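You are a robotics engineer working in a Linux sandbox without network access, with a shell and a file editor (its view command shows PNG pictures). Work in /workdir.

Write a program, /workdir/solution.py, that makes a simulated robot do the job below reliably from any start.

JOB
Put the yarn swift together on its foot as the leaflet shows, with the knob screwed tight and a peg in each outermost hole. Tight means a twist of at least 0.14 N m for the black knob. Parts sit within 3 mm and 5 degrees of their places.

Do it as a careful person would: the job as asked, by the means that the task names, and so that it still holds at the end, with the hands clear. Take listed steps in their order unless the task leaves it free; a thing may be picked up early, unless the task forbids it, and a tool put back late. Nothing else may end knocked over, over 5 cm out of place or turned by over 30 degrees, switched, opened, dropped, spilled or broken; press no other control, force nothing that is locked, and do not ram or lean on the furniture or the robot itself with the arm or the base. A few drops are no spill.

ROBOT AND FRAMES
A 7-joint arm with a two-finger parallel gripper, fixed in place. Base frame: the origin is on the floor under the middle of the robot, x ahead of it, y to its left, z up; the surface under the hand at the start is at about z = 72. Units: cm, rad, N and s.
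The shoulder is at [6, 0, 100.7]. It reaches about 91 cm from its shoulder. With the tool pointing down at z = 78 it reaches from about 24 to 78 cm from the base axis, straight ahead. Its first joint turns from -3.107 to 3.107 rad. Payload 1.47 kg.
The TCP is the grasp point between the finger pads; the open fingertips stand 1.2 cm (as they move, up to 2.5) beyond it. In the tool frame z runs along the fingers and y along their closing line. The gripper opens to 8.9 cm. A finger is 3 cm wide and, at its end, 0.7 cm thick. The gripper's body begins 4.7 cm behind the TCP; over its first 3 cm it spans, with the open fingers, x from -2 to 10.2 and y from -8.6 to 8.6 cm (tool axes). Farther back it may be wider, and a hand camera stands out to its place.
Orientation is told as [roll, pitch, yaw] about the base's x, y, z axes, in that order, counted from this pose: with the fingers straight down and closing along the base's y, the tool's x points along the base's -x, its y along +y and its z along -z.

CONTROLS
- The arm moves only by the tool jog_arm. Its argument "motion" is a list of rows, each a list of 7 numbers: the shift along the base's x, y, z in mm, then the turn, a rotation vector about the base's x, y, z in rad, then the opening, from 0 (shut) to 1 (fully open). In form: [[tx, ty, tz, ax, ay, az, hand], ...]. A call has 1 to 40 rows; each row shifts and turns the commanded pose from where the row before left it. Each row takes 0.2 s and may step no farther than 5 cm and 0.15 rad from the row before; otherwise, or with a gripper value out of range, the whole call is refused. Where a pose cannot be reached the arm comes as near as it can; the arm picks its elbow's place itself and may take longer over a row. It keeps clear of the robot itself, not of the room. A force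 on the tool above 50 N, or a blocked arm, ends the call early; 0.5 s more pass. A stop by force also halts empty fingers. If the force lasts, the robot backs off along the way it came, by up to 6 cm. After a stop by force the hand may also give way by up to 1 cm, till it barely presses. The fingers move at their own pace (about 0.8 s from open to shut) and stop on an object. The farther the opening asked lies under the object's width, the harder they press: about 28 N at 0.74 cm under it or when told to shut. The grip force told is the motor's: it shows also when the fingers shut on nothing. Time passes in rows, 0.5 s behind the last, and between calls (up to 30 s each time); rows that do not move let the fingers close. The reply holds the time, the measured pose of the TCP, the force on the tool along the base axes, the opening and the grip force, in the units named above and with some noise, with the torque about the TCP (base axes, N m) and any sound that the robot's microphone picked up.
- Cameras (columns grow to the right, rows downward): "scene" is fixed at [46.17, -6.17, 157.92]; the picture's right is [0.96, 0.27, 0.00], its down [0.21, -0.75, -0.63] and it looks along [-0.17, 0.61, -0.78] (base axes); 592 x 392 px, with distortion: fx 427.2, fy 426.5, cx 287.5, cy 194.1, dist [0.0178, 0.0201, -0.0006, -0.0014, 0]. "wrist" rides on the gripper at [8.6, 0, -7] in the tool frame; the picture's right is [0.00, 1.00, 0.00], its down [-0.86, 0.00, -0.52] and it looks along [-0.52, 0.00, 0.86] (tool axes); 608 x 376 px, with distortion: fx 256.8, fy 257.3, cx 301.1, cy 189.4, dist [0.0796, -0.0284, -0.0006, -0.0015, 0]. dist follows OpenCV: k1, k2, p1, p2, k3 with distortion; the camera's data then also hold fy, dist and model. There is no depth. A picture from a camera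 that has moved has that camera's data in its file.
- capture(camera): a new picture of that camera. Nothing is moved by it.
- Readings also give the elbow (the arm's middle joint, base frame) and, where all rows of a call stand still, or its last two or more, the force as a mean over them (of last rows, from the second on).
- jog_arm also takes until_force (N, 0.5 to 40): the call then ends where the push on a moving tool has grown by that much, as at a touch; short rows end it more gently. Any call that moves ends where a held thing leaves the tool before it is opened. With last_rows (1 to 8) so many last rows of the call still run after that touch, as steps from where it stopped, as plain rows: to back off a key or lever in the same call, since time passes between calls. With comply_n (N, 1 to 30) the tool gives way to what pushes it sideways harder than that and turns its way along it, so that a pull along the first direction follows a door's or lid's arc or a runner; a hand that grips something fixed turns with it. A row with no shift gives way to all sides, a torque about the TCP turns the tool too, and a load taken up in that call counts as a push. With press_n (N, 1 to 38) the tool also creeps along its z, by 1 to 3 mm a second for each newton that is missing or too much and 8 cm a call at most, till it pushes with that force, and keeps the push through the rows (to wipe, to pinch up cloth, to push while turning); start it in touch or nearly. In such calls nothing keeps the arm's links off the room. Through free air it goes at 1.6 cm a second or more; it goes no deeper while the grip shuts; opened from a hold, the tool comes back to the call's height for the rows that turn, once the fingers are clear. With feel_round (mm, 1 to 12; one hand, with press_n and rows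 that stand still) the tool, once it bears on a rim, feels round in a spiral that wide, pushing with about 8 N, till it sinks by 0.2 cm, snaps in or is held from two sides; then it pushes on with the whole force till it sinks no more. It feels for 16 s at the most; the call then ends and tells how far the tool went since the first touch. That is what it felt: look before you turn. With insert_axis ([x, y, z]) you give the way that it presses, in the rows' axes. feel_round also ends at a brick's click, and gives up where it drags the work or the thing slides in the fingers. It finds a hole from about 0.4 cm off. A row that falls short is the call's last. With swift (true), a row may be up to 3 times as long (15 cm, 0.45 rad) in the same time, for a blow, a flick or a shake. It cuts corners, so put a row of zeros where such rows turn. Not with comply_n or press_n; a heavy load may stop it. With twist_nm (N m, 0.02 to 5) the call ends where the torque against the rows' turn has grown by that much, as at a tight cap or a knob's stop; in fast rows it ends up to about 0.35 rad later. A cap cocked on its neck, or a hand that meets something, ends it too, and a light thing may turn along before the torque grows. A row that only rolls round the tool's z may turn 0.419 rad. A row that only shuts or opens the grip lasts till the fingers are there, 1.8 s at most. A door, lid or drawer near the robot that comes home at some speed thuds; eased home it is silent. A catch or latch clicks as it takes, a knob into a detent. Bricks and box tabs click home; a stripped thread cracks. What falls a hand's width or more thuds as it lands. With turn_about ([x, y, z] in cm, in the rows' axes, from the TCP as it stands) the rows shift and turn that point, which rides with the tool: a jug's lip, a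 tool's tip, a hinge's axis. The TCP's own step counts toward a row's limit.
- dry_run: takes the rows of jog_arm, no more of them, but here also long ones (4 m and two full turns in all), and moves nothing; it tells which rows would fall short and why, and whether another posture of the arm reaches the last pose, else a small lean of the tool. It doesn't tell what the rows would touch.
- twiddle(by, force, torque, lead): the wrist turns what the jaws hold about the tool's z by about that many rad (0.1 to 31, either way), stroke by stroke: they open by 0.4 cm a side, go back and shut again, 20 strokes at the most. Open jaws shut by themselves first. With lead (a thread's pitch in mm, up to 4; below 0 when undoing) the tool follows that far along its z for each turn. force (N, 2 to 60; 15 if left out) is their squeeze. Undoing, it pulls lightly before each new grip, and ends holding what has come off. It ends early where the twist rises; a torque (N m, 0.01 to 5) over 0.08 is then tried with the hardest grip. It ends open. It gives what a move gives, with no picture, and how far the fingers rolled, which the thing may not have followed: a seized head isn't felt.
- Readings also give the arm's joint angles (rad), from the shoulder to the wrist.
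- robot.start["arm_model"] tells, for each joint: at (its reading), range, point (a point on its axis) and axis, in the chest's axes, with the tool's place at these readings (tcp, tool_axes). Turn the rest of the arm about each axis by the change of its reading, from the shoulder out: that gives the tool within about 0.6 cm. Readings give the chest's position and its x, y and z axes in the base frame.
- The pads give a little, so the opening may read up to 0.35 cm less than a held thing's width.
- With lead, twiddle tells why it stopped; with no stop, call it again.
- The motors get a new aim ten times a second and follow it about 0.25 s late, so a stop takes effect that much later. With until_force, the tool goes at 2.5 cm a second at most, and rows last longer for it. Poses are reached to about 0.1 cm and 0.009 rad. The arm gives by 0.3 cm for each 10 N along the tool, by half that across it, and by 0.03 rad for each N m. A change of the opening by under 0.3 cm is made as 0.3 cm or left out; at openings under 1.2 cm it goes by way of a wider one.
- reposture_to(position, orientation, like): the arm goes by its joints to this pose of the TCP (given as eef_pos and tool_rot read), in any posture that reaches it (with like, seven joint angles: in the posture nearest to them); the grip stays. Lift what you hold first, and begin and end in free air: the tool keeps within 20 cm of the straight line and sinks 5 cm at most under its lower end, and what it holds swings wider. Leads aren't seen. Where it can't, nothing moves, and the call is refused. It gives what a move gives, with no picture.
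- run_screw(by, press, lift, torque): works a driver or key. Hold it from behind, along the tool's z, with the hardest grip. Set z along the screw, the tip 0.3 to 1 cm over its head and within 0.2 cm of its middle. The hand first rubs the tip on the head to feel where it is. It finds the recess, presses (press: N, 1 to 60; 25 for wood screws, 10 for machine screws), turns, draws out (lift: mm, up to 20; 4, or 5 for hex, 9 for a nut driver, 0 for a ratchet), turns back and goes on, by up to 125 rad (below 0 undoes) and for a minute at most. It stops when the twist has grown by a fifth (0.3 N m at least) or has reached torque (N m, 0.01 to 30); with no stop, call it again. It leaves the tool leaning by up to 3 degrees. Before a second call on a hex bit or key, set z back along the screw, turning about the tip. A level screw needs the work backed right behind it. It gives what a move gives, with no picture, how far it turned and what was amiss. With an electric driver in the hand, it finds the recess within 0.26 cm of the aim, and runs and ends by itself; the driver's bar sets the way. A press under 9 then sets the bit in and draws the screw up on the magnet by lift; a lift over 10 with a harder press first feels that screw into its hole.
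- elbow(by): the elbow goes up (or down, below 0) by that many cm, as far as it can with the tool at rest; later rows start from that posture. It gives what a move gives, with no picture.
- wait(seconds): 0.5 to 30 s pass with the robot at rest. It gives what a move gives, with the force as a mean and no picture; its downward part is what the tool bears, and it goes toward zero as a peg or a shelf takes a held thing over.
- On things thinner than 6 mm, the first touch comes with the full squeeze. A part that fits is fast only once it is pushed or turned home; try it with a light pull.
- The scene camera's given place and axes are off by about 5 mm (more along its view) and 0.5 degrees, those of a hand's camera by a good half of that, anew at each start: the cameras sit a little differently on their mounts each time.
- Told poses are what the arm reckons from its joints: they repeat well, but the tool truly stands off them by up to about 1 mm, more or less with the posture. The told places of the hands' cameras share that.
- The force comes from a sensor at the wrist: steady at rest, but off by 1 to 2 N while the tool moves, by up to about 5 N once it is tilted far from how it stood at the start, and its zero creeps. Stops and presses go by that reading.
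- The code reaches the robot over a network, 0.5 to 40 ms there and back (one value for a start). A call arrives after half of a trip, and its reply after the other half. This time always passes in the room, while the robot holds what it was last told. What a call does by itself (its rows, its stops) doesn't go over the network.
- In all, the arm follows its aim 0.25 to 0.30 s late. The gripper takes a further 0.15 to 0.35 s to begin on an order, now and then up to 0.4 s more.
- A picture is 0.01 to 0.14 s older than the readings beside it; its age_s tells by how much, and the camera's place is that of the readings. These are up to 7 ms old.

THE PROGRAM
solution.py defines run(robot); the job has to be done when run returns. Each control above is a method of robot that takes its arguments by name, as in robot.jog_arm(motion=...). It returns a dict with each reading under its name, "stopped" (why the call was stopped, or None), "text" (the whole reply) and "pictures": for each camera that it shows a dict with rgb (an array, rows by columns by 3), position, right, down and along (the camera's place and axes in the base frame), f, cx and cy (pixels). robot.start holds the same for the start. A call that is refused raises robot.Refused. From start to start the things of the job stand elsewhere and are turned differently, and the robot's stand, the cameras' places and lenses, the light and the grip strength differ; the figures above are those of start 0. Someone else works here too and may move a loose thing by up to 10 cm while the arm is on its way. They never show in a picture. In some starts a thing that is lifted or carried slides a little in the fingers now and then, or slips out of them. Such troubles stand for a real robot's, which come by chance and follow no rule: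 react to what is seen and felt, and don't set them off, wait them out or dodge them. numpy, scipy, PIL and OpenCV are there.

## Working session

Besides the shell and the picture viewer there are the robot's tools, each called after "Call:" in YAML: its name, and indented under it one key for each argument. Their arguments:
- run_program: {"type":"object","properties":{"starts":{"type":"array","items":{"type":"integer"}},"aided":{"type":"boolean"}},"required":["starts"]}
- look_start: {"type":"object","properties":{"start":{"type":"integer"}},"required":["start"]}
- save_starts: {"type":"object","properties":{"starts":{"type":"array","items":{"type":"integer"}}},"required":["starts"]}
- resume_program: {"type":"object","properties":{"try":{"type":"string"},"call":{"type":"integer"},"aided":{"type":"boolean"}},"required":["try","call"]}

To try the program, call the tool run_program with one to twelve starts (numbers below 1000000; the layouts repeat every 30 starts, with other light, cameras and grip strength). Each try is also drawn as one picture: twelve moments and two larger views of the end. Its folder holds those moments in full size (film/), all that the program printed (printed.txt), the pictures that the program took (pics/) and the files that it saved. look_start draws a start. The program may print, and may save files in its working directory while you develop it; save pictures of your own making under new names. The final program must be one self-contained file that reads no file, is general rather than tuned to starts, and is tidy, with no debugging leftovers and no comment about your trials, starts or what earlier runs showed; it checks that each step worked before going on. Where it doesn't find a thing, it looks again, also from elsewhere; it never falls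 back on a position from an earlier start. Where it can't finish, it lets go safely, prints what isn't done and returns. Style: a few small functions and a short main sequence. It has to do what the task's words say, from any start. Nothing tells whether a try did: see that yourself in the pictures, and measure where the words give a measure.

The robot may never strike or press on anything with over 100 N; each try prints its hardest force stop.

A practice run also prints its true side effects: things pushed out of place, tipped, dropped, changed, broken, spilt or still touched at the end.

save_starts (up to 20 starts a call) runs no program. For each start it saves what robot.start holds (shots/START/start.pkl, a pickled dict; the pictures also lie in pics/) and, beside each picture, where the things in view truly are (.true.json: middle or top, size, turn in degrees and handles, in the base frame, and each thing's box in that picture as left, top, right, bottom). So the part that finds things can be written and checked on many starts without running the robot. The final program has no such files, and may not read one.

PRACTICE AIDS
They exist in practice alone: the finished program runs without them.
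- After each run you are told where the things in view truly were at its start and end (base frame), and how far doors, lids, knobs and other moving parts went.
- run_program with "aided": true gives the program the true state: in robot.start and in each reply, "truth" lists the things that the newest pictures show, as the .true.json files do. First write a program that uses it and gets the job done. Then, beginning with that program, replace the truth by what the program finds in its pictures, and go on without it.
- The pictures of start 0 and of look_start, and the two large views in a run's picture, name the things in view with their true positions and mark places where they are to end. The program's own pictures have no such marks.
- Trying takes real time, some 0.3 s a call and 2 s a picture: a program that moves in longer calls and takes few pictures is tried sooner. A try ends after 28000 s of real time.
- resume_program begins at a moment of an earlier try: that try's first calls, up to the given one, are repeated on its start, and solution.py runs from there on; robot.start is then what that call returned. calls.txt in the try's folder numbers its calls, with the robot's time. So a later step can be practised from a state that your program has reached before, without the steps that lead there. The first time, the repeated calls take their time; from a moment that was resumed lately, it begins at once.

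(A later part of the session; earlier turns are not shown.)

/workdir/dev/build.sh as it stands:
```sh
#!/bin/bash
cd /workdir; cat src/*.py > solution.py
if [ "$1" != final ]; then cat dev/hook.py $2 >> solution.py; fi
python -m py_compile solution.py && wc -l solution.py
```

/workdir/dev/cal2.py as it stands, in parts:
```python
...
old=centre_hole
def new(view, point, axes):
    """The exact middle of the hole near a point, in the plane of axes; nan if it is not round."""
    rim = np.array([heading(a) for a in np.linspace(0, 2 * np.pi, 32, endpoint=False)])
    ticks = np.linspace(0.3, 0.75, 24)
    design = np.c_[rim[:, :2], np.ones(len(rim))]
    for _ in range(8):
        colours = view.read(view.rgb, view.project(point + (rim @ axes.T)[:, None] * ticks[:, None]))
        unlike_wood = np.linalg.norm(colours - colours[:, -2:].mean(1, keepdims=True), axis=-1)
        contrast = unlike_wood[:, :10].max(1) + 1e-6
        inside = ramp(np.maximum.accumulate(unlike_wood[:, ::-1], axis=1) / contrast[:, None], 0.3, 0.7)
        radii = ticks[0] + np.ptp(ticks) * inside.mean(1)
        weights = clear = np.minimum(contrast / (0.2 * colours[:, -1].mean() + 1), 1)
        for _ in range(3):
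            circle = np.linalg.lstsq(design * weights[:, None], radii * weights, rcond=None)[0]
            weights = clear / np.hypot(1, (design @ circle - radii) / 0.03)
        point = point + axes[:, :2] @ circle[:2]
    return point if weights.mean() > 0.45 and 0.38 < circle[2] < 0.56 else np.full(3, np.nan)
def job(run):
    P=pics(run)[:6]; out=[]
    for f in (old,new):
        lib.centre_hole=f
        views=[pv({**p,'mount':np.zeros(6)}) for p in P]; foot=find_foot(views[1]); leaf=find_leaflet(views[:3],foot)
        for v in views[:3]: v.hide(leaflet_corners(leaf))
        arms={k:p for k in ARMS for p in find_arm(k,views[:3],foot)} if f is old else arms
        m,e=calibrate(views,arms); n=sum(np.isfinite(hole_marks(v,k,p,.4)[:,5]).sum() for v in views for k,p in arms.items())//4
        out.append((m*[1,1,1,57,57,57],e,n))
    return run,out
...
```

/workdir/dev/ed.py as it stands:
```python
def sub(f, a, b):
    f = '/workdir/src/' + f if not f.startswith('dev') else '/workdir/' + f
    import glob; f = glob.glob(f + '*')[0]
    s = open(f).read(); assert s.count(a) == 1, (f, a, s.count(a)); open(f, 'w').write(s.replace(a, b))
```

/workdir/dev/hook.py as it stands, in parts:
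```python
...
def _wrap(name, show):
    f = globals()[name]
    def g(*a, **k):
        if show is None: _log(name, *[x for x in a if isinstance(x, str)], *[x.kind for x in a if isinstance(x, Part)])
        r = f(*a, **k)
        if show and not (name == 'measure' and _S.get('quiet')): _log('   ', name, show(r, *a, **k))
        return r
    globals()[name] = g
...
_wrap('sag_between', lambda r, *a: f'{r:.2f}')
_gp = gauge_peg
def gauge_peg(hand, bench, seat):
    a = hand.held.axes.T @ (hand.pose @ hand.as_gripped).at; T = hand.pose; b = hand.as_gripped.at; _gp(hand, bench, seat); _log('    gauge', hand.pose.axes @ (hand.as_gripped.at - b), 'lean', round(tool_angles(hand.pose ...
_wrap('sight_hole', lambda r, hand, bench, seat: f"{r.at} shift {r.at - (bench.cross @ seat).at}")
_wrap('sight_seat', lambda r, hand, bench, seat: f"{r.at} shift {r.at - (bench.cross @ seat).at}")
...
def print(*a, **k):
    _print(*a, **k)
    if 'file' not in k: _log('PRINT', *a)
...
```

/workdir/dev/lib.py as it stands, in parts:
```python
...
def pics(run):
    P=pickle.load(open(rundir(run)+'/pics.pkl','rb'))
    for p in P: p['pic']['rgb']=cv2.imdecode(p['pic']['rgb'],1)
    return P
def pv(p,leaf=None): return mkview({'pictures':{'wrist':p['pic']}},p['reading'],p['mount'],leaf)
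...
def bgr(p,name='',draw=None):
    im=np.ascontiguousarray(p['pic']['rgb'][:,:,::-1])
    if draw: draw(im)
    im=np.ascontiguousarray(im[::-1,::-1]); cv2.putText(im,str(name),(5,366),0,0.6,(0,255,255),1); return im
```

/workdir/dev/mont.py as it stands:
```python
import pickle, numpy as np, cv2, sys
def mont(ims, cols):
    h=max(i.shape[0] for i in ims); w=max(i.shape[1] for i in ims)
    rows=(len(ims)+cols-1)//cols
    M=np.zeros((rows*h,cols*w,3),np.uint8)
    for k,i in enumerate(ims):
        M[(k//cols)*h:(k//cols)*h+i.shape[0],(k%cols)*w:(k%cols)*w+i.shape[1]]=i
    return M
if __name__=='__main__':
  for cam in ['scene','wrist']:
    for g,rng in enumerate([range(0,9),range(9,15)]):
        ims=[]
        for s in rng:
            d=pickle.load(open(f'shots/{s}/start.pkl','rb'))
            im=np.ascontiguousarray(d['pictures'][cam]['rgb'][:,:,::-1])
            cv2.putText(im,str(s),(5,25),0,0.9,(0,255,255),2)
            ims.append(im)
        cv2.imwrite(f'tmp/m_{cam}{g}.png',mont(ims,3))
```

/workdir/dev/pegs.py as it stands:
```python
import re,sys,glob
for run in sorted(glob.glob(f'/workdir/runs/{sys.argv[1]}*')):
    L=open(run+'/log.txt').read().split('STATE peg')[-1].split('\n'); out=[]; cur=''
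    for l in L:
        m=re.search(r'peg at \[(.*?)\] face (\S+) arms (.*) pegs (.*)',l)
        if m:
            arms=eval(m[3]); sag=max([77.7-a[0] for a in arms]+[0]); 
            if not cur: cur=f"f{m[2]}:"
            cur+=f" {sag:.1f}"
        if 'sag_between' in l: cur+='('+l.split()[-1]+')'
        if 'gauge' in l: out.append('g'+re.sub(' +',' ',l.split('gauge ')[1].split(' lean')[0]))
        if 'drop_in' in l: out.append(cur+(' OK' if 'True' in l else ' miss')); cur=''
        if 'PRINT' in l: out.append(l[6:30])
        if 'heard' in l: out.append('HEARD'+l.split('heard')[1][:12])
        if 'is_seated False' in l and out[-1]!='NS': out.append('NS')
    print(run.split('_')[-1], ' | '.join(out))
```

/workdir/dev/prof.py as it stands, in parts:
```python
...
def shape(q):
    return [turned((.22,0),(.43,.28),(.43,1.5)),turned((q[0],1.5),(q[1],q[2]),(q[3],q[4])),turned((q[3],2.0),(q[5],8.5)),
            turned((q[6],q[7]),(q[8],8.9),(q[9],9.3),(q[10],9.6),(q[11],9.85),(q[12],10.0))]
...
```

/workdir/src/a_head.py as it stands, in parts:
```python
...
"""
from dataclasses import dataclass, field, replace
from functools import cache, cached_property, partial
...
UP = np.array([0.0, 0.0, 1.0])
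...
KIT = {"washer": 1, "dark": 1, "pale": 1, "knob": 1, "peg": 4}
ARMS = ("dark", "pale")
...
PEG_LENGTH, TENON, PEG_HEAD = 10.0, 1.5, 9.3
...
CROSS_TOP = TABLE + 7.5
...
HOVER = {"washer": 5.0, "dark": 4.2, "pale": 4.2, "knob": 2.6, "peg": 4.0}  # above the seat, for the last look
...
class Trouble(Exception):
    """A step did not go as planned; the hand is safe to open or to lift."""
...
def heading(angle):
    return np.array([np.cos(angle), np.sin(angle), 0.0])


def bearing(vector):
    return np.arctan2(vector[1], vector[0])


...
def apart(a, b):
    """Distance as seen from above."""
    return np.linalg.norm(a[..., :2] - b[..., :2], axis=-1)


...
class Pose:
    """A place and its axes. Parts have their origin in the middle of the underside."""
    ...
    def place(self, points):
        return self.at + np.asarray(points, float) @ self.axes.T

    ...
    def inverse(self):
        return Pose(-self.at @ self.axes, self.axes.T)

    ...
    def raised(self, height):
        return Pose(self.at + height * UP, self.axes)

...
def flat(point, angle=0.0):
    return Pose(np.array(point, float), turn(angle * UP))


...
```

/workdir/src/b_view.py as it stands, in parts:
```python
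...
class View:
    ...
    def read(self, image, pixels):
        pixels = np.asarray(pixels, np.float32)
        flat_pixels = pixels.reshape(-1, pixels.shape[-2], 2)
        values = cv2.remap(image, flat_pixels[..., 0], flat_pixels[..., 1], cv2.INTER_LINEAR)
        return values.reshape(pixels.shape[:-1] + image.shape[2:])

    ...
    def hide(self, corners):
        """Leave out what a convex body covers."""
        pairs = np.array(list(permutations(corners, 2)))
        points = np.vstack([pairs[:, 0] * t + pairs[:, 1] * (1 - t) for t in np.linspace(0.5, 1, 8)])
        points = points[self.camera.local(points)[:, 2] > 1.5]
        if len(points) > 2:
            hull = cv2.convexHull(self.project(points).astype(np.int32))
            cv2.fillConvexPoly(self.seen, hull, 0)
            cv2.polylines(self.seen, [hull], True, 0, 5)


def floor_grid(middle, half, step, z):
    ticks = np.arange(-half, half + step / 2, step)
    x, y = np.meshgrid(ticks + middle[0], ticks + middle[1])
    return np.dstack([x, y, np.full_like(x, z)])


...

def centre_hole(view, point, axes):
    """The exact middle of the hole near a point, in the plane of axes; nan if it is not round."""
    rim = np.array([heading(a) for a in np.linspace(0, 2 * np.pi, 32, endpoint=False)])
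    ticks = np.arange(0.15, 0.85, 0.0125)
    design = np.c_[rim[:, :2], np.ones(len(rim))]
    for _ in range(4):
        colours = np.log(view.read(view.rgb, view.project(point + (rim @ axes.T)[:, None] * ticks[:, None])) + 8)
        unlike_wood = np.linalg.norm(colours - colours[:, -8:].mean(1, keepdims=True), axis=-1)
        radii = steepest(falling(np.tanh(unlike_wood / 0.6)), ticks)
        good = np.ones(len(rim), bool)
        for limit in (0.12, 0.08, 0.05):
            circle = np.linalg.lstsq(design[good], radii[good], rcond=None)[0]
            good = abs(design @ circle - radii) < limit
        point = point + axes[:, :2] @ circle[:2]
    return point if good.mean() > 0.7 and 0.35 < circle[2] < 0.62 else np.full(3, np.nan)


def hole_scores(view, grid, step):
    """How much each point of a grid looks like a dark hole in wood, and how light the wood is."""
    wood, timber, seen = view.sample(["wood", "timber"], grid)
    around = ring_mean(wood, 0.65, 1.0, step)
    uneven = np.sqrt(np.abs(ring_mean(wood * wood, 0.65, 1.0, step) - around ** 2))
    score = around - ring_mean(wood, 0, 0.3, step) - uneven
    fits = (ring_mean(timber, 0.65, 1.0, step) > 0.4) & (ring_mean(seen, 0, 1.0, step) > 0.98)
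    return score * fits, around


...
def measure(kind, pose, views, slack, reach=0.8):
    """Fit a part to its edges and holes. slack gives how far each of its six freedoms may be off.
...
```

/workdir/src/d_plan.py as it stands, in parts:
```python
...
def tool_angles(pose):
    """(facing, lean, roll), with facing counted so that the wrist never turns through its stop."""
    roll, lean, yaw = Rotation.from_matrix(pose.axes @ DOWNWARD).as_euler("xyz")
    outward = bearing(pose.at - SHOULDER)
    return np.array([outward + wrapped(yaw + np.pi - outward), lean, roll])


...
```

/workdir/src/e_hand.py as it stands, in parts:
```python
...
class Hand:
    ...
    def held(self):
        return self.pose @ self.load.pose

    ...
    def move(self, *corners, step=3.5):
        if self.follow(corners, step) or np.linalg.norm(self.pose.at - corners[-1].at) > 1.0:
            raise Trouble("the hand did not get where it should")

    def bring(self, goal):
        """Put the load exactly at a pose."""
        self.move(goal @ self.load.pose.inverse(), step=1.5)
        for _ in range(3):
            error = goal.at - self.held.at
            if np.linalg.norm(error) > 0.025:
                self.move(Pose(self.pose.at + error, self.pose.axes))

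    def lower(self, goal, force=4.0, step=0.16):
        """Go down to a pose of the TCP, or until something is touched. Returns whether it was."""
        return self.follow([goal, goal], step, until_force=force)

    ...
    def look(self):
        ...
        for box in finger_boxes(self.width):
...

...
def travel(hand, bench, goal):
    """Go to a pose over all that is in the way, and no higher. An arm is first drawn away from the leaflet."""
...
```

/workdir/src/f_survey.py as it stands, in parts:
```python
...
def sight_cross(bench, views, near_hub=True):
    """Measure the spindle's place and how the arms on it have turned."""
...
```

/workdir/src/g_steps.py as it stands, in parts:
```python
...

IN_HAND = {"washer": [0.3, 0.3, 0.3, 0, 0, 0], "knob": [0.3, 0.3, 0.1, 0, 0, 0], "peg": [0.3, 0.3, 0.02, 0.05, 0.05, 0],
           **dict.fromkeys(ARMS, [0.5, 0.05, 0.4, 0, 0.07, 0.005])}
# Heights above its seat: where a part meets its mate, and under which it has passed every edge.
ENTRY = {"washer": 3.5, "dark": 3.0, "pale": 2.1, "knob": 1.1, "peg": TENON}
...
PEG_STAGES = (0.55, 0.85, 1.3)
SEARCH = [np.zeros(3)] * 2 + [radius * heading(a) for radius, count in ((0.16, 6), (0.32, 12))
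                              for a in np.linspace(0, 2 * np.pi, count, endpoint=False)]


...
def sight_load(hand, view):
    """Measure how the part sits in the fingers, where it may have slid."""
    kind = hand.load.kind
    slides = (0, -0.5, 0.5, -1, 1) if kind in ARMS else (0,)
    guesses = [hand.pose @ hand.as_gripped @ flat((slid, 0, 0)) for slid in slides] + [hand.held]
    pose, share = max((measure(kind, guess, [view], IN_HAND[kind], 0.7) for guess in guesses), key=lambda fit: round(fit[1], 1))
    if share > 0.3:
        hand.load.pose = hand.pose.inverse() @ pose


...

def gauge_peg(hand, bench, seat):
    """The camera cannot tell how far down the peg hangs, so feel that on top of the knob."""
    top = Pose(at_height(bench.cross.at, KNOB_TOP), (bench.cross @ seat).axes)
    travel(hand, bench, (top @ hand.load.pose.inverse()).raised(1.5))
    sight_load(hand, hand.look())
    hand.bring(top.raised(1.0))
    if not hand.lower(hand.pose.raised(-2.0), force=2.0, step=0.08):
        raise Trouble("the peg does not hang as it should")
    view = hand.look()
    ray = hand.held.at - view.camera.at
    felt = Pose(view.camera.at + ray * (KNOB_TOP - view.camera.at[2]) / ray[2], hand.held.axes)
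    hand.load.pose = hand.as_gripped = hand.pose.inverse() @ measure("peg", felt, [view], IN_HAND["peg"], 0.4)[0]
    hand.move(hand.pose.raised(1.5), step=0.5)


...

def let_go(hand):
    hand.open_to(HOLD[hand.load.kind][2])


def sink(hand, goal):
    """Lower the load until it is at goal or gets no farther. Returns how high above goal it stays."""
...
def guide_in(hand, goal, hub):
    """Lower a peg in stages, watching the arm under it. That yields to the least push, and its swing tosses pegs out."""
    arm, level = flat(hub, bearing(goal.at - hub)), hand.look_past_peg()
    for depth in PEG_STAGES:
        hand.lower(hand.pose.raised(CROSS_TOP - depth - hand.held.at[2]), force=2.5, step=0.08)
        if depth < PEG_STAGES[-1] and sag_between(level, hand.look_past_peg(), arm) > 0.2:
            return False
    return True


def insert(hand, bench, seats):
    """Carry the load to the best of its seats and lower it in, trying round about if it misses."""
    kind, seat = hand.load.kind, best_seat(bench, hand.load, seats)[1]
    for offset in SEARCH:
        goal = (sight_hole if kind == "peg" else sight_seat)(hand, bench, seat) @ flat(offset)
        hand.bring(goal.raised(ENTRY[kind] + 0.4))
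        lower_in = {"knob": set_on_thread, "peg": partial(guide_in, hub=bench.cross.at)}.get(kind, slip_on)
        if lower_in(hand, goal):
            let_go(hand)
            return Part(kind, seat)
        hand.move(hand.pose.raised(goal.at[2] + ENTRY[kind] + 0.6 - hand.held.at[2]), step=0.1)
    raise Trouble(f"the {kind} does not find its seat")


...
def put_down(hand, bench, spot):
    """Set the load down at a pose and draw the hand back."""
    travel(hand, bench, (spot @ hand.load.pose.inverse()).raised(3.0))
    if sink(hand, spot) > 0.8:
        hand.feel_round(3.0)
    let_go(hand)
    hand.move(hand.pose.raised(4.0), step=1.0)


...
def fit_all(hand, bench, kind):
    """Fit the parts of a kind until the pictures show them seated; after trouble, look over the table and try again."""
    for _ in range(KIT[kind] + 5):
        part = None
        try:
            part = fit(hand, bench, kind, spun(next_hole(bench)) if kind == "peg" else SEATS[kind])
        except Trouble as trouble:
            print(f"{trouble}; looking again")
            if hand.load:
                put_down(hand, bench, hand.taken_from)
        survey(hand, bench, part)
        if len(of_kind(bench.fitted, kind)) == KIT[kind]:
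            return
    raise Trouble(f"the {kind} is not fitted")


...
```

```bash
cd /workdir/dev && python - <<'E'
from ed import sub
import re
s=open('/workdir/src/b_view.py').read()
a=s.index('def centre_hole'); b=s.index('def hole_scores')
new=open('/workdir/dev/cal2.py').read(); new=new[new.index('def new('):new.index('def job(')].replace('def new(','def centre_hole(')
open('/workdir/src/b_view.py','w').write(s[:a]+new+'\n\n'+s[b:])
sub('b_','''            cv2.polylines(self.seen, [hull], True, 0, 5)
''','''            cv2.polylines(self.seen, [hull], True, 0, 5)

    def whole(self):
        """The same view with nothing left out."""
        view = copy(self)
        view.seen = np.ones_like(self.seen)
        return view
''')
sub('a_','from dataclasses import','from copy import copy\nfrom dataclasses import')
sub('e_','''        """Put the load exactly at a pose."""
        self.move(goal @ self.load.pose.inverse(), step=1.5)
        for _ in range(3):
            error = goal.at - self.held.at
            if np.linalg.norm(error) > 0.025:
                self.move(Pose(self.pose.at + error, self.pose.axes))
''','''        """Put the load exactly at a pose. The joints follow small corrections best on the way down."""
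        self.move(goal.raised(0.8) @ self.load.pose.inverse(), step=1.5)
        for height in (0.55, 0.35, 0.15, 0.0):
            self.move(Pose(self.pose.at + goal.raised(height).at - self.held.at, self.pose.axes))
''')
s=open('/workdir/src/g_steps.py').read()
a=s.index('def gauge_peg'); b=s.index('def let_go')
s=s[:a]+'''def sight_peg(hand, view):
    """Measure the held peg finely. One that has slid cannot be aimed, as the camera does not tell how low it hangs."""
    sight_load(hand, view)
    if np.linalg.norm(hand.load.pose.at - hand.as_gripped.at) > 0.28:
        raise Trouble("the peg has slid in the fingers")
    pose, share = measure("peg", hand.pose @ hand.as_gripped, [view.whole()], PEG_AS_GRIPPED, 0.4)
    if share > 0.3:
        hand.load.pose = hand.pose.inverse() @ pose


def look_down_hole(hand, bench, seat):
    """A picture from where the held peg hangs over its seat, but does not cover the hole."""
    hover = (seat @ hand.load.pose.inverse()).raised(HOVER["peg"])
    travel(hand, bench, Pose(hover.at - 1.2 * heading(tool_angles(hover)[0]), hover.axes))
    return hand.look()


def centred_on_hole(view, seat):
    hole = centre_hole(view, seat.at + TENON * UP, np.eye(3))
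    return Pose(hole - TENON * UP, seat.axes) if apart(hole, seat.at) < 0.5 else seat


def sight_hole(hand, bench, seat):
    """As sight_seat, for a peg."""
    view = look_down_hole(hand, bench, bench.cross @ seat)
    sight_peg(hand, view)
    sight_cross(bench, [view], near_hub=False)
    return centred_on_hole(view, bench.cross @ seat)


'''+s[b:]
open('/workdir/src/g_steps.py','w').write(s)
sub('g_','''"peg": [0.3, 0.3, 0.02, 0.05, 0.05, 0],
           **dict.fromkeys(ARMS, [0.5, 0.05, 0.4, 0, 0.07, 0.005])}
''','''"peg": [0.1, 0.05, 0.2, 0.05, 0.05, 0],
           **dict.fromkeys(ARMS, [0.5, 0.05, 0.4, 0, 0.07, 0.005])}
PEG_AS_GRIPPED = [0.08, 0.06, 0.02, 0.03, 0.03, 0]
''')
sub('g_','''SEARCH = [np.zeros(3)] * 2 + [radius * heading(a) for radius, count in ((0.16, 6), (0.32, 12))
                              for a in np.linspace(0, 2 * np.pi, count, endpoint=False)]
''','''# Offsets to try, with x away from the spindle.
SEARCH = [np.zeros(3)] * 2 + [radius * heading(a) for radius, count in ((0.08, 2), (0.16, 6), (0.32, 12))
                              for a in np.linspace(0, 2 * np.pi, count, endpoint=False)]
''')
sub('g_','''    kind = hand.load.kind
    slides = (0, -0.5, 0.5, -1, 1) if kind in ARMS else (0,)
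''','''    kind = hand.load.kind
    view = view.whole() if kind == "peg" else view
    slides = (0, -0.5, 0.5, -1, 1) if kind in ARMS else (0,)
''')
sub('g_','''        goal = (sight_hole if kind == "peg" else sight_seat)(hand, bench, seat) @ flat(offset)
''','''        goal = (sight_hole if kind == "peg" else sight_seat)(hand, bench, seat)
        goal.at += flat(0 * UP, bench.cross.angle + bearing(seat.at)).place(offset)
''')
sub('g_','''    for depth in PEG_STAGES:
        hand.lower(hand.pose.raised(CROSS_TOP - depth - hand.held.at[2]), force=2.5, step=0.08)
''','''    sight_peg(hand, level)
    for depth in PEG_STAGES:
        hand.lower(hand.pose.raised(CROSS_TOP - depth - hand.held.at[2]), force=2.5, step=0.08)
''')
sub('g_','''    travel(hand, bench, (spot @ hand.load.pose.inverse()).raised(3.0))
    if sink(hand, spot) > 0.8:
''','''    if hand.load.kind == "peg":
        view = look_down_hole(hand, bench, spot)
        sight_load(hand, view)
        spot = centred_on_hole(view, spot)
        hand.bring(spot.raised(TENON + 0.8))
    else:
        travel(hand, bench, (spot @ hand.load.pose.inverse()).raised(3.0))
    if sink(hand, spot) > 0.8:
''')
sub('g_','for _ in range(KIT[kind] + 5):','for _ in range(4 * KIT[kind] + 4):')
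s=open('/workdir/dev/hook.py').read()
a=s.index('_gp = gauge_peg'); b=s.index("_wrap('sight_hole'")
open('/workdir/dev/hook.py','w').write(s[:a]+"_wrap('centred_on_hole', lambda r, view, seat: f'{r.at} shift {r.at - seat.at} {r is seat}')\n"+s[b:])
E
cd .. && grep -n "def guide_in" -A12 src/g_steps.py
```

```text
128:def guide_in(hand, goal, hub):
129-    """Lower a peg in stages, watching the arm under it. That yields to the least push, and its swing tosses pegs out."""
130-    arm, level = flat(hub, bearing(goal.at - hub)), hand.look_past_peg()
131-    sight_peg(hand, level)
132-    for depth in PEG_STAGES:
133-        hand.lower(hand.pose.raised(CROSS_TOP - depth - hand.held.at[2]), force=2.5, step=0.08)
134-        if depth < PEG_STAGES[-1] and sag_between(level, hand.look_past_peg(), arm) > 0.2:
135-            return False
136-    return True
137-
138-
139-def insert(hand, bench, seats):
140-    """Carry the load to the best of its seats and lower it in, trying round about if it misses."""
```

```bash
cd /workdir/dev && python - <<'E'
from ed import sub
s=open('/workdir/src/g_steps.py').read()
a=s.index('def sight_peg'); b=s.index('def look_down_hole')
s=s[:a]+'''def check_peg(hand, view):
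    """A peg that has slid in the fingers cannot be aimed, for the camera does not tell how low it hangs."""
    gripped = hand.pose @ hand.as_gripped
    if np.linalg.norm(measure("peg", gripped, [view.whole()], IN_HAND["peg"], 0.7)[0].at - gripped.at) > 0.28:
        raise Trouble("the peg has slid in the fingers")


'''+s[b:]
open('/workdir/src/g_steps.py','w').write(s)
sub('g_','''    sight_peg(hand, view)
    sight_cross''','''    check_peg(hand, view)
    pose, share = measure("peg", hand.pose @ hand.as_gripped, [view.whole()], PEG_AS_GRIPPED, 0.4)
    if share > 0.3:
        hand.load.pose = hand.pose.inverse() @ pose
    sight_cross''')
sub('g_','''    sight_peg(hand, level)
    for depth in PEG_STAGES:
        hand.lower(hand.pose.raised(CROSS_TOP - depth - hand.held.at[2]), force=2.5, step=0.08)
''','''    check_peg(hand, level)
    for depth in PEG_STAGES:
        hand.lower(hand.carrying_to(goal.raised(TENON - depth)), force=2.5, step=0.08)
''')
sub('e_','''            self.move(Pose(self.pose.at + goal.raised(height).at - self.held.at, self.pose.axes))
''','''            self.move(self.carrying_to(goal.raised(height)))
''')
sub('e_','''    def bring(self, goal):''','''    def carrying_to(self, goal):
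        """The pose of the TCP, unturned, that has the load's origin at a goal."""
        return Pose(self.pose.at + goal.at - self.held.at, self.pose.axes)

    def bring(self, goal):''')
E
cd .. && dev/build.sh dev
```

```text
1297 solution.py
```

Call:
run_program:
  starts: [2,10,35,39,6,12]
  aided: true

```text
start 2: the program ran to its end; ended at 681 s after 273 calls; force stops 0; side effects: none; picture: runs/037_start2/film.png
truly, at the start (base frame, cm): brass washer middle [48.3, 31.1, 73.4], turned -51.0 degrees; dark swift arm middle [22.7, 63.1, 72.9], turned -48.0 degrees; pale swift arm middle [19.6, 71.3, 72.9], turned -47.0 degrees; swift peg middle [62.5, 40.3, 77.5], turned -51.0 degrees; swift peg middle [60.1, 43.2, 77.5], turned -51.0 degrees; swift peg middle [59.6, 37.9, 77.5], turned -51.0 degrees; swift peg middle [57.2, 40.8, 77.5], turned -51.0 degrees; black knob middle [38.1, 60.8, 73.0], turned 179.0 degrees
truly, at the end (base frame, cm): dark swift arm middle [37.8, 47.7, 78.6], turned 22.0 degrees; pale swift arm middle [37.8, 47.7, 78.6], turned -67.0 degrees; swift peg middle [22.8, 41.4, 83.0], turned 62.0 degrees; swift peg middle [52.8, 53.9, 83.0], turned -38.0 degrees; swift peg middle [31.6, 62.7, 83.0], turned -27.0 degrees; swift peg middle [44.0, 32.8, 83.0], turned -48.0 degrees; black knob middle [37.8, 47.7, 80.6], turned -170.0 degrees; peg board middle [51.7, 33.9, 73.0], turned -51.0 degrees; leaflet middle [60.0, 63.3, 85.3], turned -42.0 degrees; light switch rocker middle [74.6, 64.7, 119.3], turned to 7.0 degrees (shut -7.0, open 7.0)
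truly, parts that move: light switch rocker turns from -7 (shut) to 7 (open) degrees: 7 at the start, 7 to 7 on the way, 7 at the end
done

start 10: the program ran to its end; ended at 732 s after 292 calls; force stops 0; side effects: none; picture: runs/037_start10/film.png
truly, at the start (base frame, cm): brass washer middle [58.9, 16.4, 73.4], turned -42.0 degrees; dark swift arm middle [36.4, 55.1, 72.9], turned -43.0 degrees; pale swift arm middle [29.4, 60.1, 72.9], turned -53.0 degrees; swift peg middle [71.6, 27.6, 77.5], turned -42.0 degrees; swift peg middle [68.8, 30.2, 77.5], turned -42.0 degrees; swift peg middle [69.1, 24.8, 77.5], turned -42.0 degrees; swift peg middle [66.3, 27.4, 77.5], turned -42.0 degrees; black knob middle [54.9, 44.6, 73.0], turned 6.0 degrees; peg board middle [61.9, 19.8, 73.0], turned -42.0 degrees; leaflet middle [70.9, 53.4, 85.3], turned -47.0 degrees
truly, at the end (base frame, cm): dark swift arm middle [48.5, 37.1, 78.6], turned 14.0 degrees; pale swift arm middle [48.5, 37.1, 78.6], turned -76.0 degrees; swift peg middle [32.8, 33.1, 83.0], turned 43.0 degrees; swift peg middle [64.3, 41.0, 83.0], turned -39.0 degrees; swift peg middle [44.5, 52.8, 83.0], turned -79.0 degrees; swift peg middle [52.4, 21.3, 83.0], turned -48.0 degrees; black knob middle [48.4, 37.1, 80.6], turned 90.0 degrees; peg board middle [61.9, 19.8, 73.0], turned -42.0 degrees; leaflet middle [70.9, 53.4, 85.3], turned -47.0 degrees
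done

start 35: the program ran to its end; ended at 769 s after 313 calls; force stops 0; side effects: none; picture: runs/037_start35/film.png
truly, at the start (base frame, cm): brass washer middle [50.0, 30.3, 73.4], turned -52.0 degrees; dark swift arm middle [30.5, 63.8, 72.9], turned -48.0 degrees; pale swift arm middle [29.6, 73.3, 72.9], turned -46.0 degrees; swift peg middle [64.4, 39.3, 77.5], turned -52.0 degrees; swift peg middle [62.1, 42.3, 77.5], turned -52.0 degrees; swift peg middle [61.5, 36.9, 77.5], turned -52.0 degrees; swift peg middle [59.1, 39.9, 77.5], turned -52.0 degrees; black knob middle [29.7, 52.1, 73.0], turned -130.0 degrees; peg board middle [53.5, 33.1, 73.0], turned -52.0 degrees
truly, at the end (base frame, cm): dark swift arm middle [45.0, 47.7, 78.6], turned -83.0 degrees; pale swift arm middle [45.0, 47.7, 78.6], turned 7.0 degrees; swift peg middle [61.1, 49.7, 83.0], turned -34.0 degrees; swift peg middle [28.9, 45.8, 83.0], turned 44.0 degrees; swift peg middle [43.0, 63.8, 83.0], turned -55.0 degrees; swift peg middle [46.9, 31.6, 83.0], turned -61.0 degrees; black knob middle [44.9, 47.7, 80.6], turned -168.0 degrees; peg board middle [53.5, 33.1, 73.0], turned -52.0 degrees; leaflet middle [67.8, 63.5, 85.3], turned -45.0 degrees
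the peg has slid in the fingers; looking again
done

start 39: the program ran to its end; ended at 657 s after 249 calls; force stops 0; side effects: none; picture: runs/037_start39/film.png
truly, at the start (base frame, cm): brass washer middle [37.9, 22.7, 73.4], turned -52.0 degrees; dark swift arm middle [17.9, 56.6, 72.9], turned -46.0 degrees; pale swift arm middle [21.8, 71.6, 72.9], turned 125.0 degrees; swift peg middle [52.4, 31.6, 77.5], turned -52.0 degrees; swift peg middle [50.1, 34.6, 77.5], turned -52.0 degrees; swift peg middle [49.4, 29.3, 77.5], turned -52.0 degrees; swift peg middle [47.1, 32.3, 77.5], turned -52.0 degrees; black knob middle [35.2, 50.1, 73.0], turned 72.0 degrees; peg board middle [41.5, 25.5, 73.0], turned -52.0 degrees
truly, at the end (base frame, cm): dark swift arm middle [30.7, 40.7, 78.6], turned 8.0 degrees; pale swift arm middle [30.8, 40.7, 78.6], turned 97.0 degrees; swift peg middle [46.9, 42.8, 83.0], turned -34.0 degrees; swift peg middle [14.7, 38.6, 83.0], turned -85.0 degrees; swift peg middle [28.6, 56.8, 83.0], turned -66.0 degrees; swift peg middle [32.8, 24.7, 83.0], turned -55.0 degrees; black knob middle [30.8, 40.7, 80.6], turned 134.0 degrees; peg board middle [41.5, 25.5, 73.0], turned -52.0 degrees; leaflet middle [53.2, 57.3, 85.3], turned -46.0 degrees; light switch rocker middle [67.6, 57.7, 119.3], turned to 7.0 degrees (shut -7.0, open 7.0)
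truly, parts that move: light switch rocker turns from -7 (shut) to 7 (open) degrees: 7 at the start, 7 to 7 on the way, 7 at the end
done

start 6: the program ran to its end; ended at 696 s after 277 calls; force stops 0; side effects: none; picture: runs/037_start6/film.png
truly, at the start (base frame, cm): brass washer middle [47.7, 22.3, 73.4], turned -36.0 degrees; dark swift arm middle [25.3, 56.4, 72.9], turned -45.0 degrees; pale swift arm middle [23.8, 64.3, 72.9], turned -42.0 degrees; swift peg middle [59.2, 34.9, 77.5], turned -36.0 degrees; swift peg middle [56.1, 37.1, 77.5], turned -36.0 degrees; swift peg middle [56.9, 31.8, 77.5], turned -36.0 degrees; swift peg middle [53.9, 34.0, 77.5], turned -36.0 degrees; black knob middle [39.5, 31.2, 73.0], turned -159.0 degrees; peg board middle [50.3, 26.0, 73.0], turned -36.0 degrees; leaflet middle [60.3, 56.5, 85.3], turned -42.0 degrees
truly, at the end (base frame, cm): dark swift arm middle [37.8, 40.6, 78.6], turned 45.0 degrees; pale swift arm middle [37.8, 40.7, 78.6], turned -45.0 degrees; swift peg middle [26.4, 52.1, 83.0], turned 49.0 degrees; swift peg middle [49.3, 29.2, 83.0], turned -42.0 degrees; swift peg middle [26.4, 29.2, 83.0], turned -24.0 degrees; swift peg middle [49.2, 52.2, 83.0], turned 19.0 degrees; black knob middle [37.8, 40.7, 80.6], turned 176.0 degrees; peg board middle [50.3, 26.0, 73.0], turned -36.0 degrees; leaflet middle [60.3, 56.5, 85.3], turned -42.0 degrees
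done

start 12: the program ran to its end; ended at 743 s after 272 calls; force stops 0; side effects: none; picture: runs/037_start12/film.png
truly, at the start (base frame, cm): brass washer middle [44.4, 31.4, 73.4], turned -56.0 degrees; dark swift arm middle [27.9, 68.3, 72.9], turned -46.0 degrees; pale swift arm middle [29.6, 80.0, 72.9], turned 130.0 degrees; swift peg middle [59.5, 39.2, 77.5], turned -56.0 degrees; swift peg middle [57.4, 42.3, 77.5], turned -56.0 degrees; swift peg middle [56.4, 37.1, 77.5], turned -56.0 degrees; swift peg middle [54.2, 40.2, 77.5], turned -56.0 degrees; black knob middle [49.0, 34.4, 73.4], turned 39.0 degrees
truly, at the end (base frame, cm): dark swift arm middle [37.8, 47.7, 78.6], turned 4.0 degrees; pale swift arm middle [37.8, 47.8, 78.6], turned 94.0 degrees; swift peg middle [36.7, 63.9, 83.0], turned -21.0 degrees; swift peg middle [39.0, 31.6, 83.0], turned -54.0 degrees; swift peg middle [54.0, 49.0, 83.0], turned -53.0 degrees; swift peg middle [21.7, 46.6, 83.0], turned -93.0 degrees; black knob middle [37.8, 47.7, 80.6], turned 44.0 degrees; peg board middle [48.1, 33.9, 73.0], turned -56.0 degrees; leaflet middle [59.5, 60.6, 85.3], turned -46.0 degrees; light switch rocker middle [74.6, 64.7, 119.3], turned to 7.0 degrees (shut -7.0, open 7.0)
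truly, parts that move: light switch rocker turns from -7 (shut) to 7 (open) degrees: 7 at the start, 7 to 7 on the way, 7 at the end
done
```

```bash
cd /workdir && cp -r src tmp/src_037 && python dev/pegs.py 037; sed -n '/PRINT the peg has slid/,/^survey/p' runs/037_start35/log.txt | cut -c1-200; grep -h "peg at" runs/037_*/log.txt | sed 's/.*peg at \[\(.*\)\] face.*/\1/' | python -c "
import sys,numpy as np
a=np.array([l.split() for l in sys.stdin],float)
for lo,hi in((1.6,3),(.8,1.2),(.4,.8)):
    b=a[(a[:,2]>lo)&(a[:,2]<hi)]; print(len(b),b.mean(0).round(3),b.std(0).round(3),abs(b[:,:2]).max())"
```

```text
start10 f-50: 0.0 0.0(-0.04) 0.0(-0.07) OK | f100: 0.0 0.0(0.02) 0.0(0.03) OK | f-140: 0.0 0.1(0.10) 0.0(0.02) OK | f20: 0.0 0.0(-0.03) 0.0(0.03) OK | done
start12 f-30: 0.0 0.0(-0.09) 0.0(-0.07) OK | f130: 0.0 0.0(0.02) 0.0(0.02) OK | f-110: 0.0 0.0(-0.01) 0.0(-0.02) OK | f40: 0.0 0.0(0.07) 0.0(-0.05) OK | done
start2 f-40: 0.0 0.0(0.05) 0.0(-0.00) OK | f110: 0.0 0.0(0.06) 0.0(0.04) OK | f-130: 0.0 0.3(0.30) miss | f-130: 0.0 0.4(0.36) miss | f-130: 0.0 0.0(0.05) 0.0(0.02) OK | f30: 0.0 0.0(0.04) 0.0(-0.04) OK | done
start35 f-40: 0.0 0.0(0.42) miss | f-40: 0.0 0.0(0.39) miss | f-40: 0.0 0.0(0.09) 0.0(0.26) miss | f-40: 0.0 0.4(0.06) 0.6(-0.06) OK | f120: 0.0 0.0(-0.05) 0.0(-0.07) OK | the peg has slid in the  | f-120: 0.0 0.0(0.03) 0.0(-0.00) OK | f40: 0.0 0.0(-0.00) 0.0(-0.02) OK | done
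start39 f-30: 0.0 0.0(0.04) 0.0(0.03) OK | f120: 0.0 0.0(-0.01) 0.0(0.01) OK | f-110: 0.0 0.0(0.06) 0.0(0.02) OK | f40: 0.0 0.0(-0.07) 0.0(-0.04) OK | done
start6 f10: 0.0 0.2(0.26) miss | f10: 0.0 0.0(0.08) 0.0(0.07) OK | f-170: 0.0 0.0(0.03) 0.0(0.07) OK | f-70: 0.0 0.0(0.01) 0.0(0.01) OK | f80: 0.0 0.0(0.00) 0.0(-0.03) OK | done
PRINT the peg has slid in the fingers; looking again
put_down
  [239] pic 71 [60.89, 42.91, 86.59] [-0.002, 0.201, 2.618]
    measure peg [60.73 42.41 76.53] ang 150.0 tilt 3.1 moved [-0.27 -0.46  0.08] share 0.77 views 1 | err [-0.04 -0.06 -0.08] truetilt 3
    measure peg [60.73 42.41 76.53] ang 150.0 tilt 3.1 moved [-0.27 -0.46  0.08] share 0.77 views 1 | err [-0.04 -0.06 -0.08] truetilt 3
    centred_on_hole [62.1  42.24 72.5 ] shift [-0.   -0.05  0.  ] False
  [245] jog_arm t=640.3 [61.94, 42.27, 82.62] F [-0.2, 0.2, 0.2] w 1.69    
    let_go peg [62.09 42.25 72.55] F [-0.2, 0.2, 0.2]
survey
30 [ 0.012 -0.006  1.896] [0.043 0.04  0.043] 0.09
30 [0.004 0.01  0.942] [0.052 0.044 0.061] 0.15
25 [0.005 0.01  0.646] [0.036 0.032 0.039] 0.09
```

```bash
cd /workdir && cat > dev/land.py <<'E'
import sys,re,glob,numpy as np
np.set_printoptions(suppress=True,precision=3,linewidth=200)
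for b in sys.argv[1:]:
    S=[]
    for f in sorted(glob.glob(f'/workdir/runs/{b}_*/log.txt')):
        for seg in open(f).read().split('drop_in')[:-1]:
            a=np.array([x.split() for x in re.findall(r'peg at \[(.*?)\]',seg)],float)
            pos=np.array(eval(re.findall(r'pic \d+ (\[.*?\])',seg)[-1])); r=pos[:2]-[6,0]; r/=np.linalg.norm(r); M=np.array([r,[-r[1],r[0]]])
            if len(a)>=2 and a[-1,2]<1.3: a=a[-3:] if a[-1,2]<.8 else a[-2:]; S.append(np.r_[M@a[0,:2],M@a[1,:2]])
    S=np.array(S); print(b,len(S),'entry mean',S[:,:2].mean(0),'sd',S[:,:2].std(0),'| stage1 mean',S[:,2:].mean(0),'sd',S[:,2:].std(0),'| diff sd',(S[:,2:]-S[:,:2]).std(0),'slope',[round(np.polyfit(S[:,i],S[:,2+i],1)[0],2) for i in (0,1)])
E
python dev/land.py 033 035 037; sed -n '/STATE peg/,/drop_in True/p' runs/037_start35/log.txt | grep -E "pic|peg at|sag|drop" | cut -c1-150 | tail -32; ls tmp/*.py; grep -c . runs/036_start0/log.txt
```

```text
033 37 entry mean [ 0.003 -0.001] sd [0.041 0.031] | stage1 mean [0.012 0.   ] sd [0.04  0.029] | diff sd [0.027 0.02 ] slope [np.float64(0.76), np.float64(0.72)]
035 49 entry mean [ 0.007 -0.006] sd [0.051 0.04 ] | stage1 mean [ 0.006 -0.005] sd [0.044 0.043] | diff sd [0.041 0.034] slope [np.float64(0.55), np.float64(0.72)]
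037 30 entry mean [ 0.005 -0.014] sd [0.039 0.044] | stage1 mean [0.01  0.003] sd [0.047 0.05 ] | diff sd [0.071 0.077] slope [np.float64(-0.47), np.float64(-0.4)]
      peg at [-0.02 -0.07  1.95] face -40 arms [[77.7, 79.5], [77.7, 79.5]] pegs [(85.0, 0)]
  [150] pic 42 [42.77, 63.47, 88.9] [0.009, 0.602, -2.136]
      peg at [0.06 0.09 0.9 ] face -40 arms [[77.7, 79.5], [77.7, 79.5]] pegs [(83.9, 0)]
    sag_between 0.42
    drop_in False
  [153] pic 43 [42.08, 62.4, 92.07] [0.009, 0.602, -2.136]
  [159] pic 44 [42.69, 63.45, 89.83] [0.016, 0.607, -2.14]
      peg at [0.01 0.01 1.83] face -40 arms [[77.7, 79.5], [77.7, 79.5]] pegs [(84.9, 0)]
  [161] pic 45 [42.74, 63.45, 89.0] [0.016, 0.607, -2.14]
      peg at [0.06 0.01 1.  ] face -40 arms [[77.7, 79.5], [77.7, 79.5]] pegs [(84.0, 0)]
    sag_between 0.39
    drop_in False
  [164] pic 46 [42.1, 62.37, 92.01] [0.016, 0.604, -2.131]
  [170] pic 47 [42.64, 63.61, 89.86] [0.016, 0.604, -2.14]
      peg at [-0.07  0.06  1.86] face -40 arms [[77.7, 79.5], [77.7, 79.5]] pegs [(84.9, 0)]
  [172] pic 48 [42.76, 63.49, 88.96] [0.016, 0.604, -2.14]
      peg at [ 0.05 -0.06  0.96] face -40 arms [[77.7, 79.5], [77.7, 79.5]] pegs [(84.0, 0)]
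    sag_between 0.09
  [174] pic 49 [42.78, 63.56, 88.6] [0.017, 0.604, -2.14]
      peg at [0.08 0.01 0.6 ] face -40 arms [[77.7, 79.5], [77.7, 79.5]] pegs [(83.7, 0)]
    sag_between 0.26
    drop_in False
  [177] pic 50 [42.06, 62.39, 92.05] [0.016, 0.604, -2.14]
  [183] pic 51 [42.81, 63.36, 89.91] [0.003, 0.611, -2.147]
      peg at [0.01 0.02 1.92] face -40 arms [[77.7, 79.5], [77.7, 79.5]] pegs [(84.9, 0)]
  [185] pic 52 [42.8, 63.32, 88.98] [0.003, 0.611, -2.147]
      peg at [-0.   -0.02  0.99] face -40 arms [[77.7, 79.5], [77.3, 79.9]] pegs [(84.0, 1)]
    sag_between 0.06
  [187] pic 53 [42.8, 63.35, 88.68] [0.003, 0.611, -2.147]
      peg at [-0.    0.01  0.69] face -40 arms [[77.7, 79.5], [77.1, 80.2]] pegs [(83.7, 1)]
    sag_between -0.06
    drop_in True
tmp/b_view_old.py
tmp/c1.py
tmp/c2.py
tmp/c3.py
tmp/ds.py
tmp/t.py
tmp/x.py
20
```

```bash
cd /workdir && cat > tmp/c4.py <<'E'
import sys; sys.path.insert(0,'/workdir/dev')
from lib import *
P=pics('runs/037_start35')
def m(p):
    v=pv(p); v.hide(held(p).place(list(product((-1.0, 1.0), (-1.0, 1.0), (0.0, PEG_LENGTH)))))
    def d(im): im[v.seen<.5]=im[v.seen<.5]*.6+[60,0,0]
    return bgr(p,'',d)
f=cv2.imread(sorted(glob.glob('runs/037_start35/film/*'))[8]); print(f.shape)
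top=np.hstack([m(P[51]),m(P[53])]); f=cv2.resize(f,(1216,int(1216*f.shape[0]/f.shape[1])))
cv2.imwrite('tmp/a.png',np.vstack([top,f]))
E
python tmp/c4.py; ls runs/037_start35/film; grep -n "pic 5[0-3] " -B1 runs/037_start35/log.txt | cut -c1-100
```

```text
(400, 640, 3)
00_0s.png
01_32s.png
02_64s.png
03_90s.png
04_126s.png
05_163s.png
06_194s.png
07_245s.png
08_416s.png
09_523s.png
10_652s.png
11_769s.png
202-    drop_in False
203:  [177] pic 50 [42.06, 62.39, 92.05] [0.016, 0.604, -2.14]
--
208-    sight_hole [43.02 63.84 78.  ] shift [-0.01  0.03  0.  ]
209:  [183] pic 51 [42.81, 63.36, 89.91] [0.003, 0.611, -2.147]
--
212-  [184] jog_arm t=522.6 [42.8, 63.32, 88.98] F [0.3, 0.2, -0.6] w 1.69    
213:  [185] pic 52 [42.8, 63.32, 88.98] [0.003, 0.611, -2.147]
--
216-  [186] jog_arm t=525.1 [42.8, 63.35, 88.68] F [0.4, 0.1, -0.4] w 1.69    
217:  [187] pic 53 [42.8, 63.35, 88.68] [0.003, 0.611, -2.147]
```

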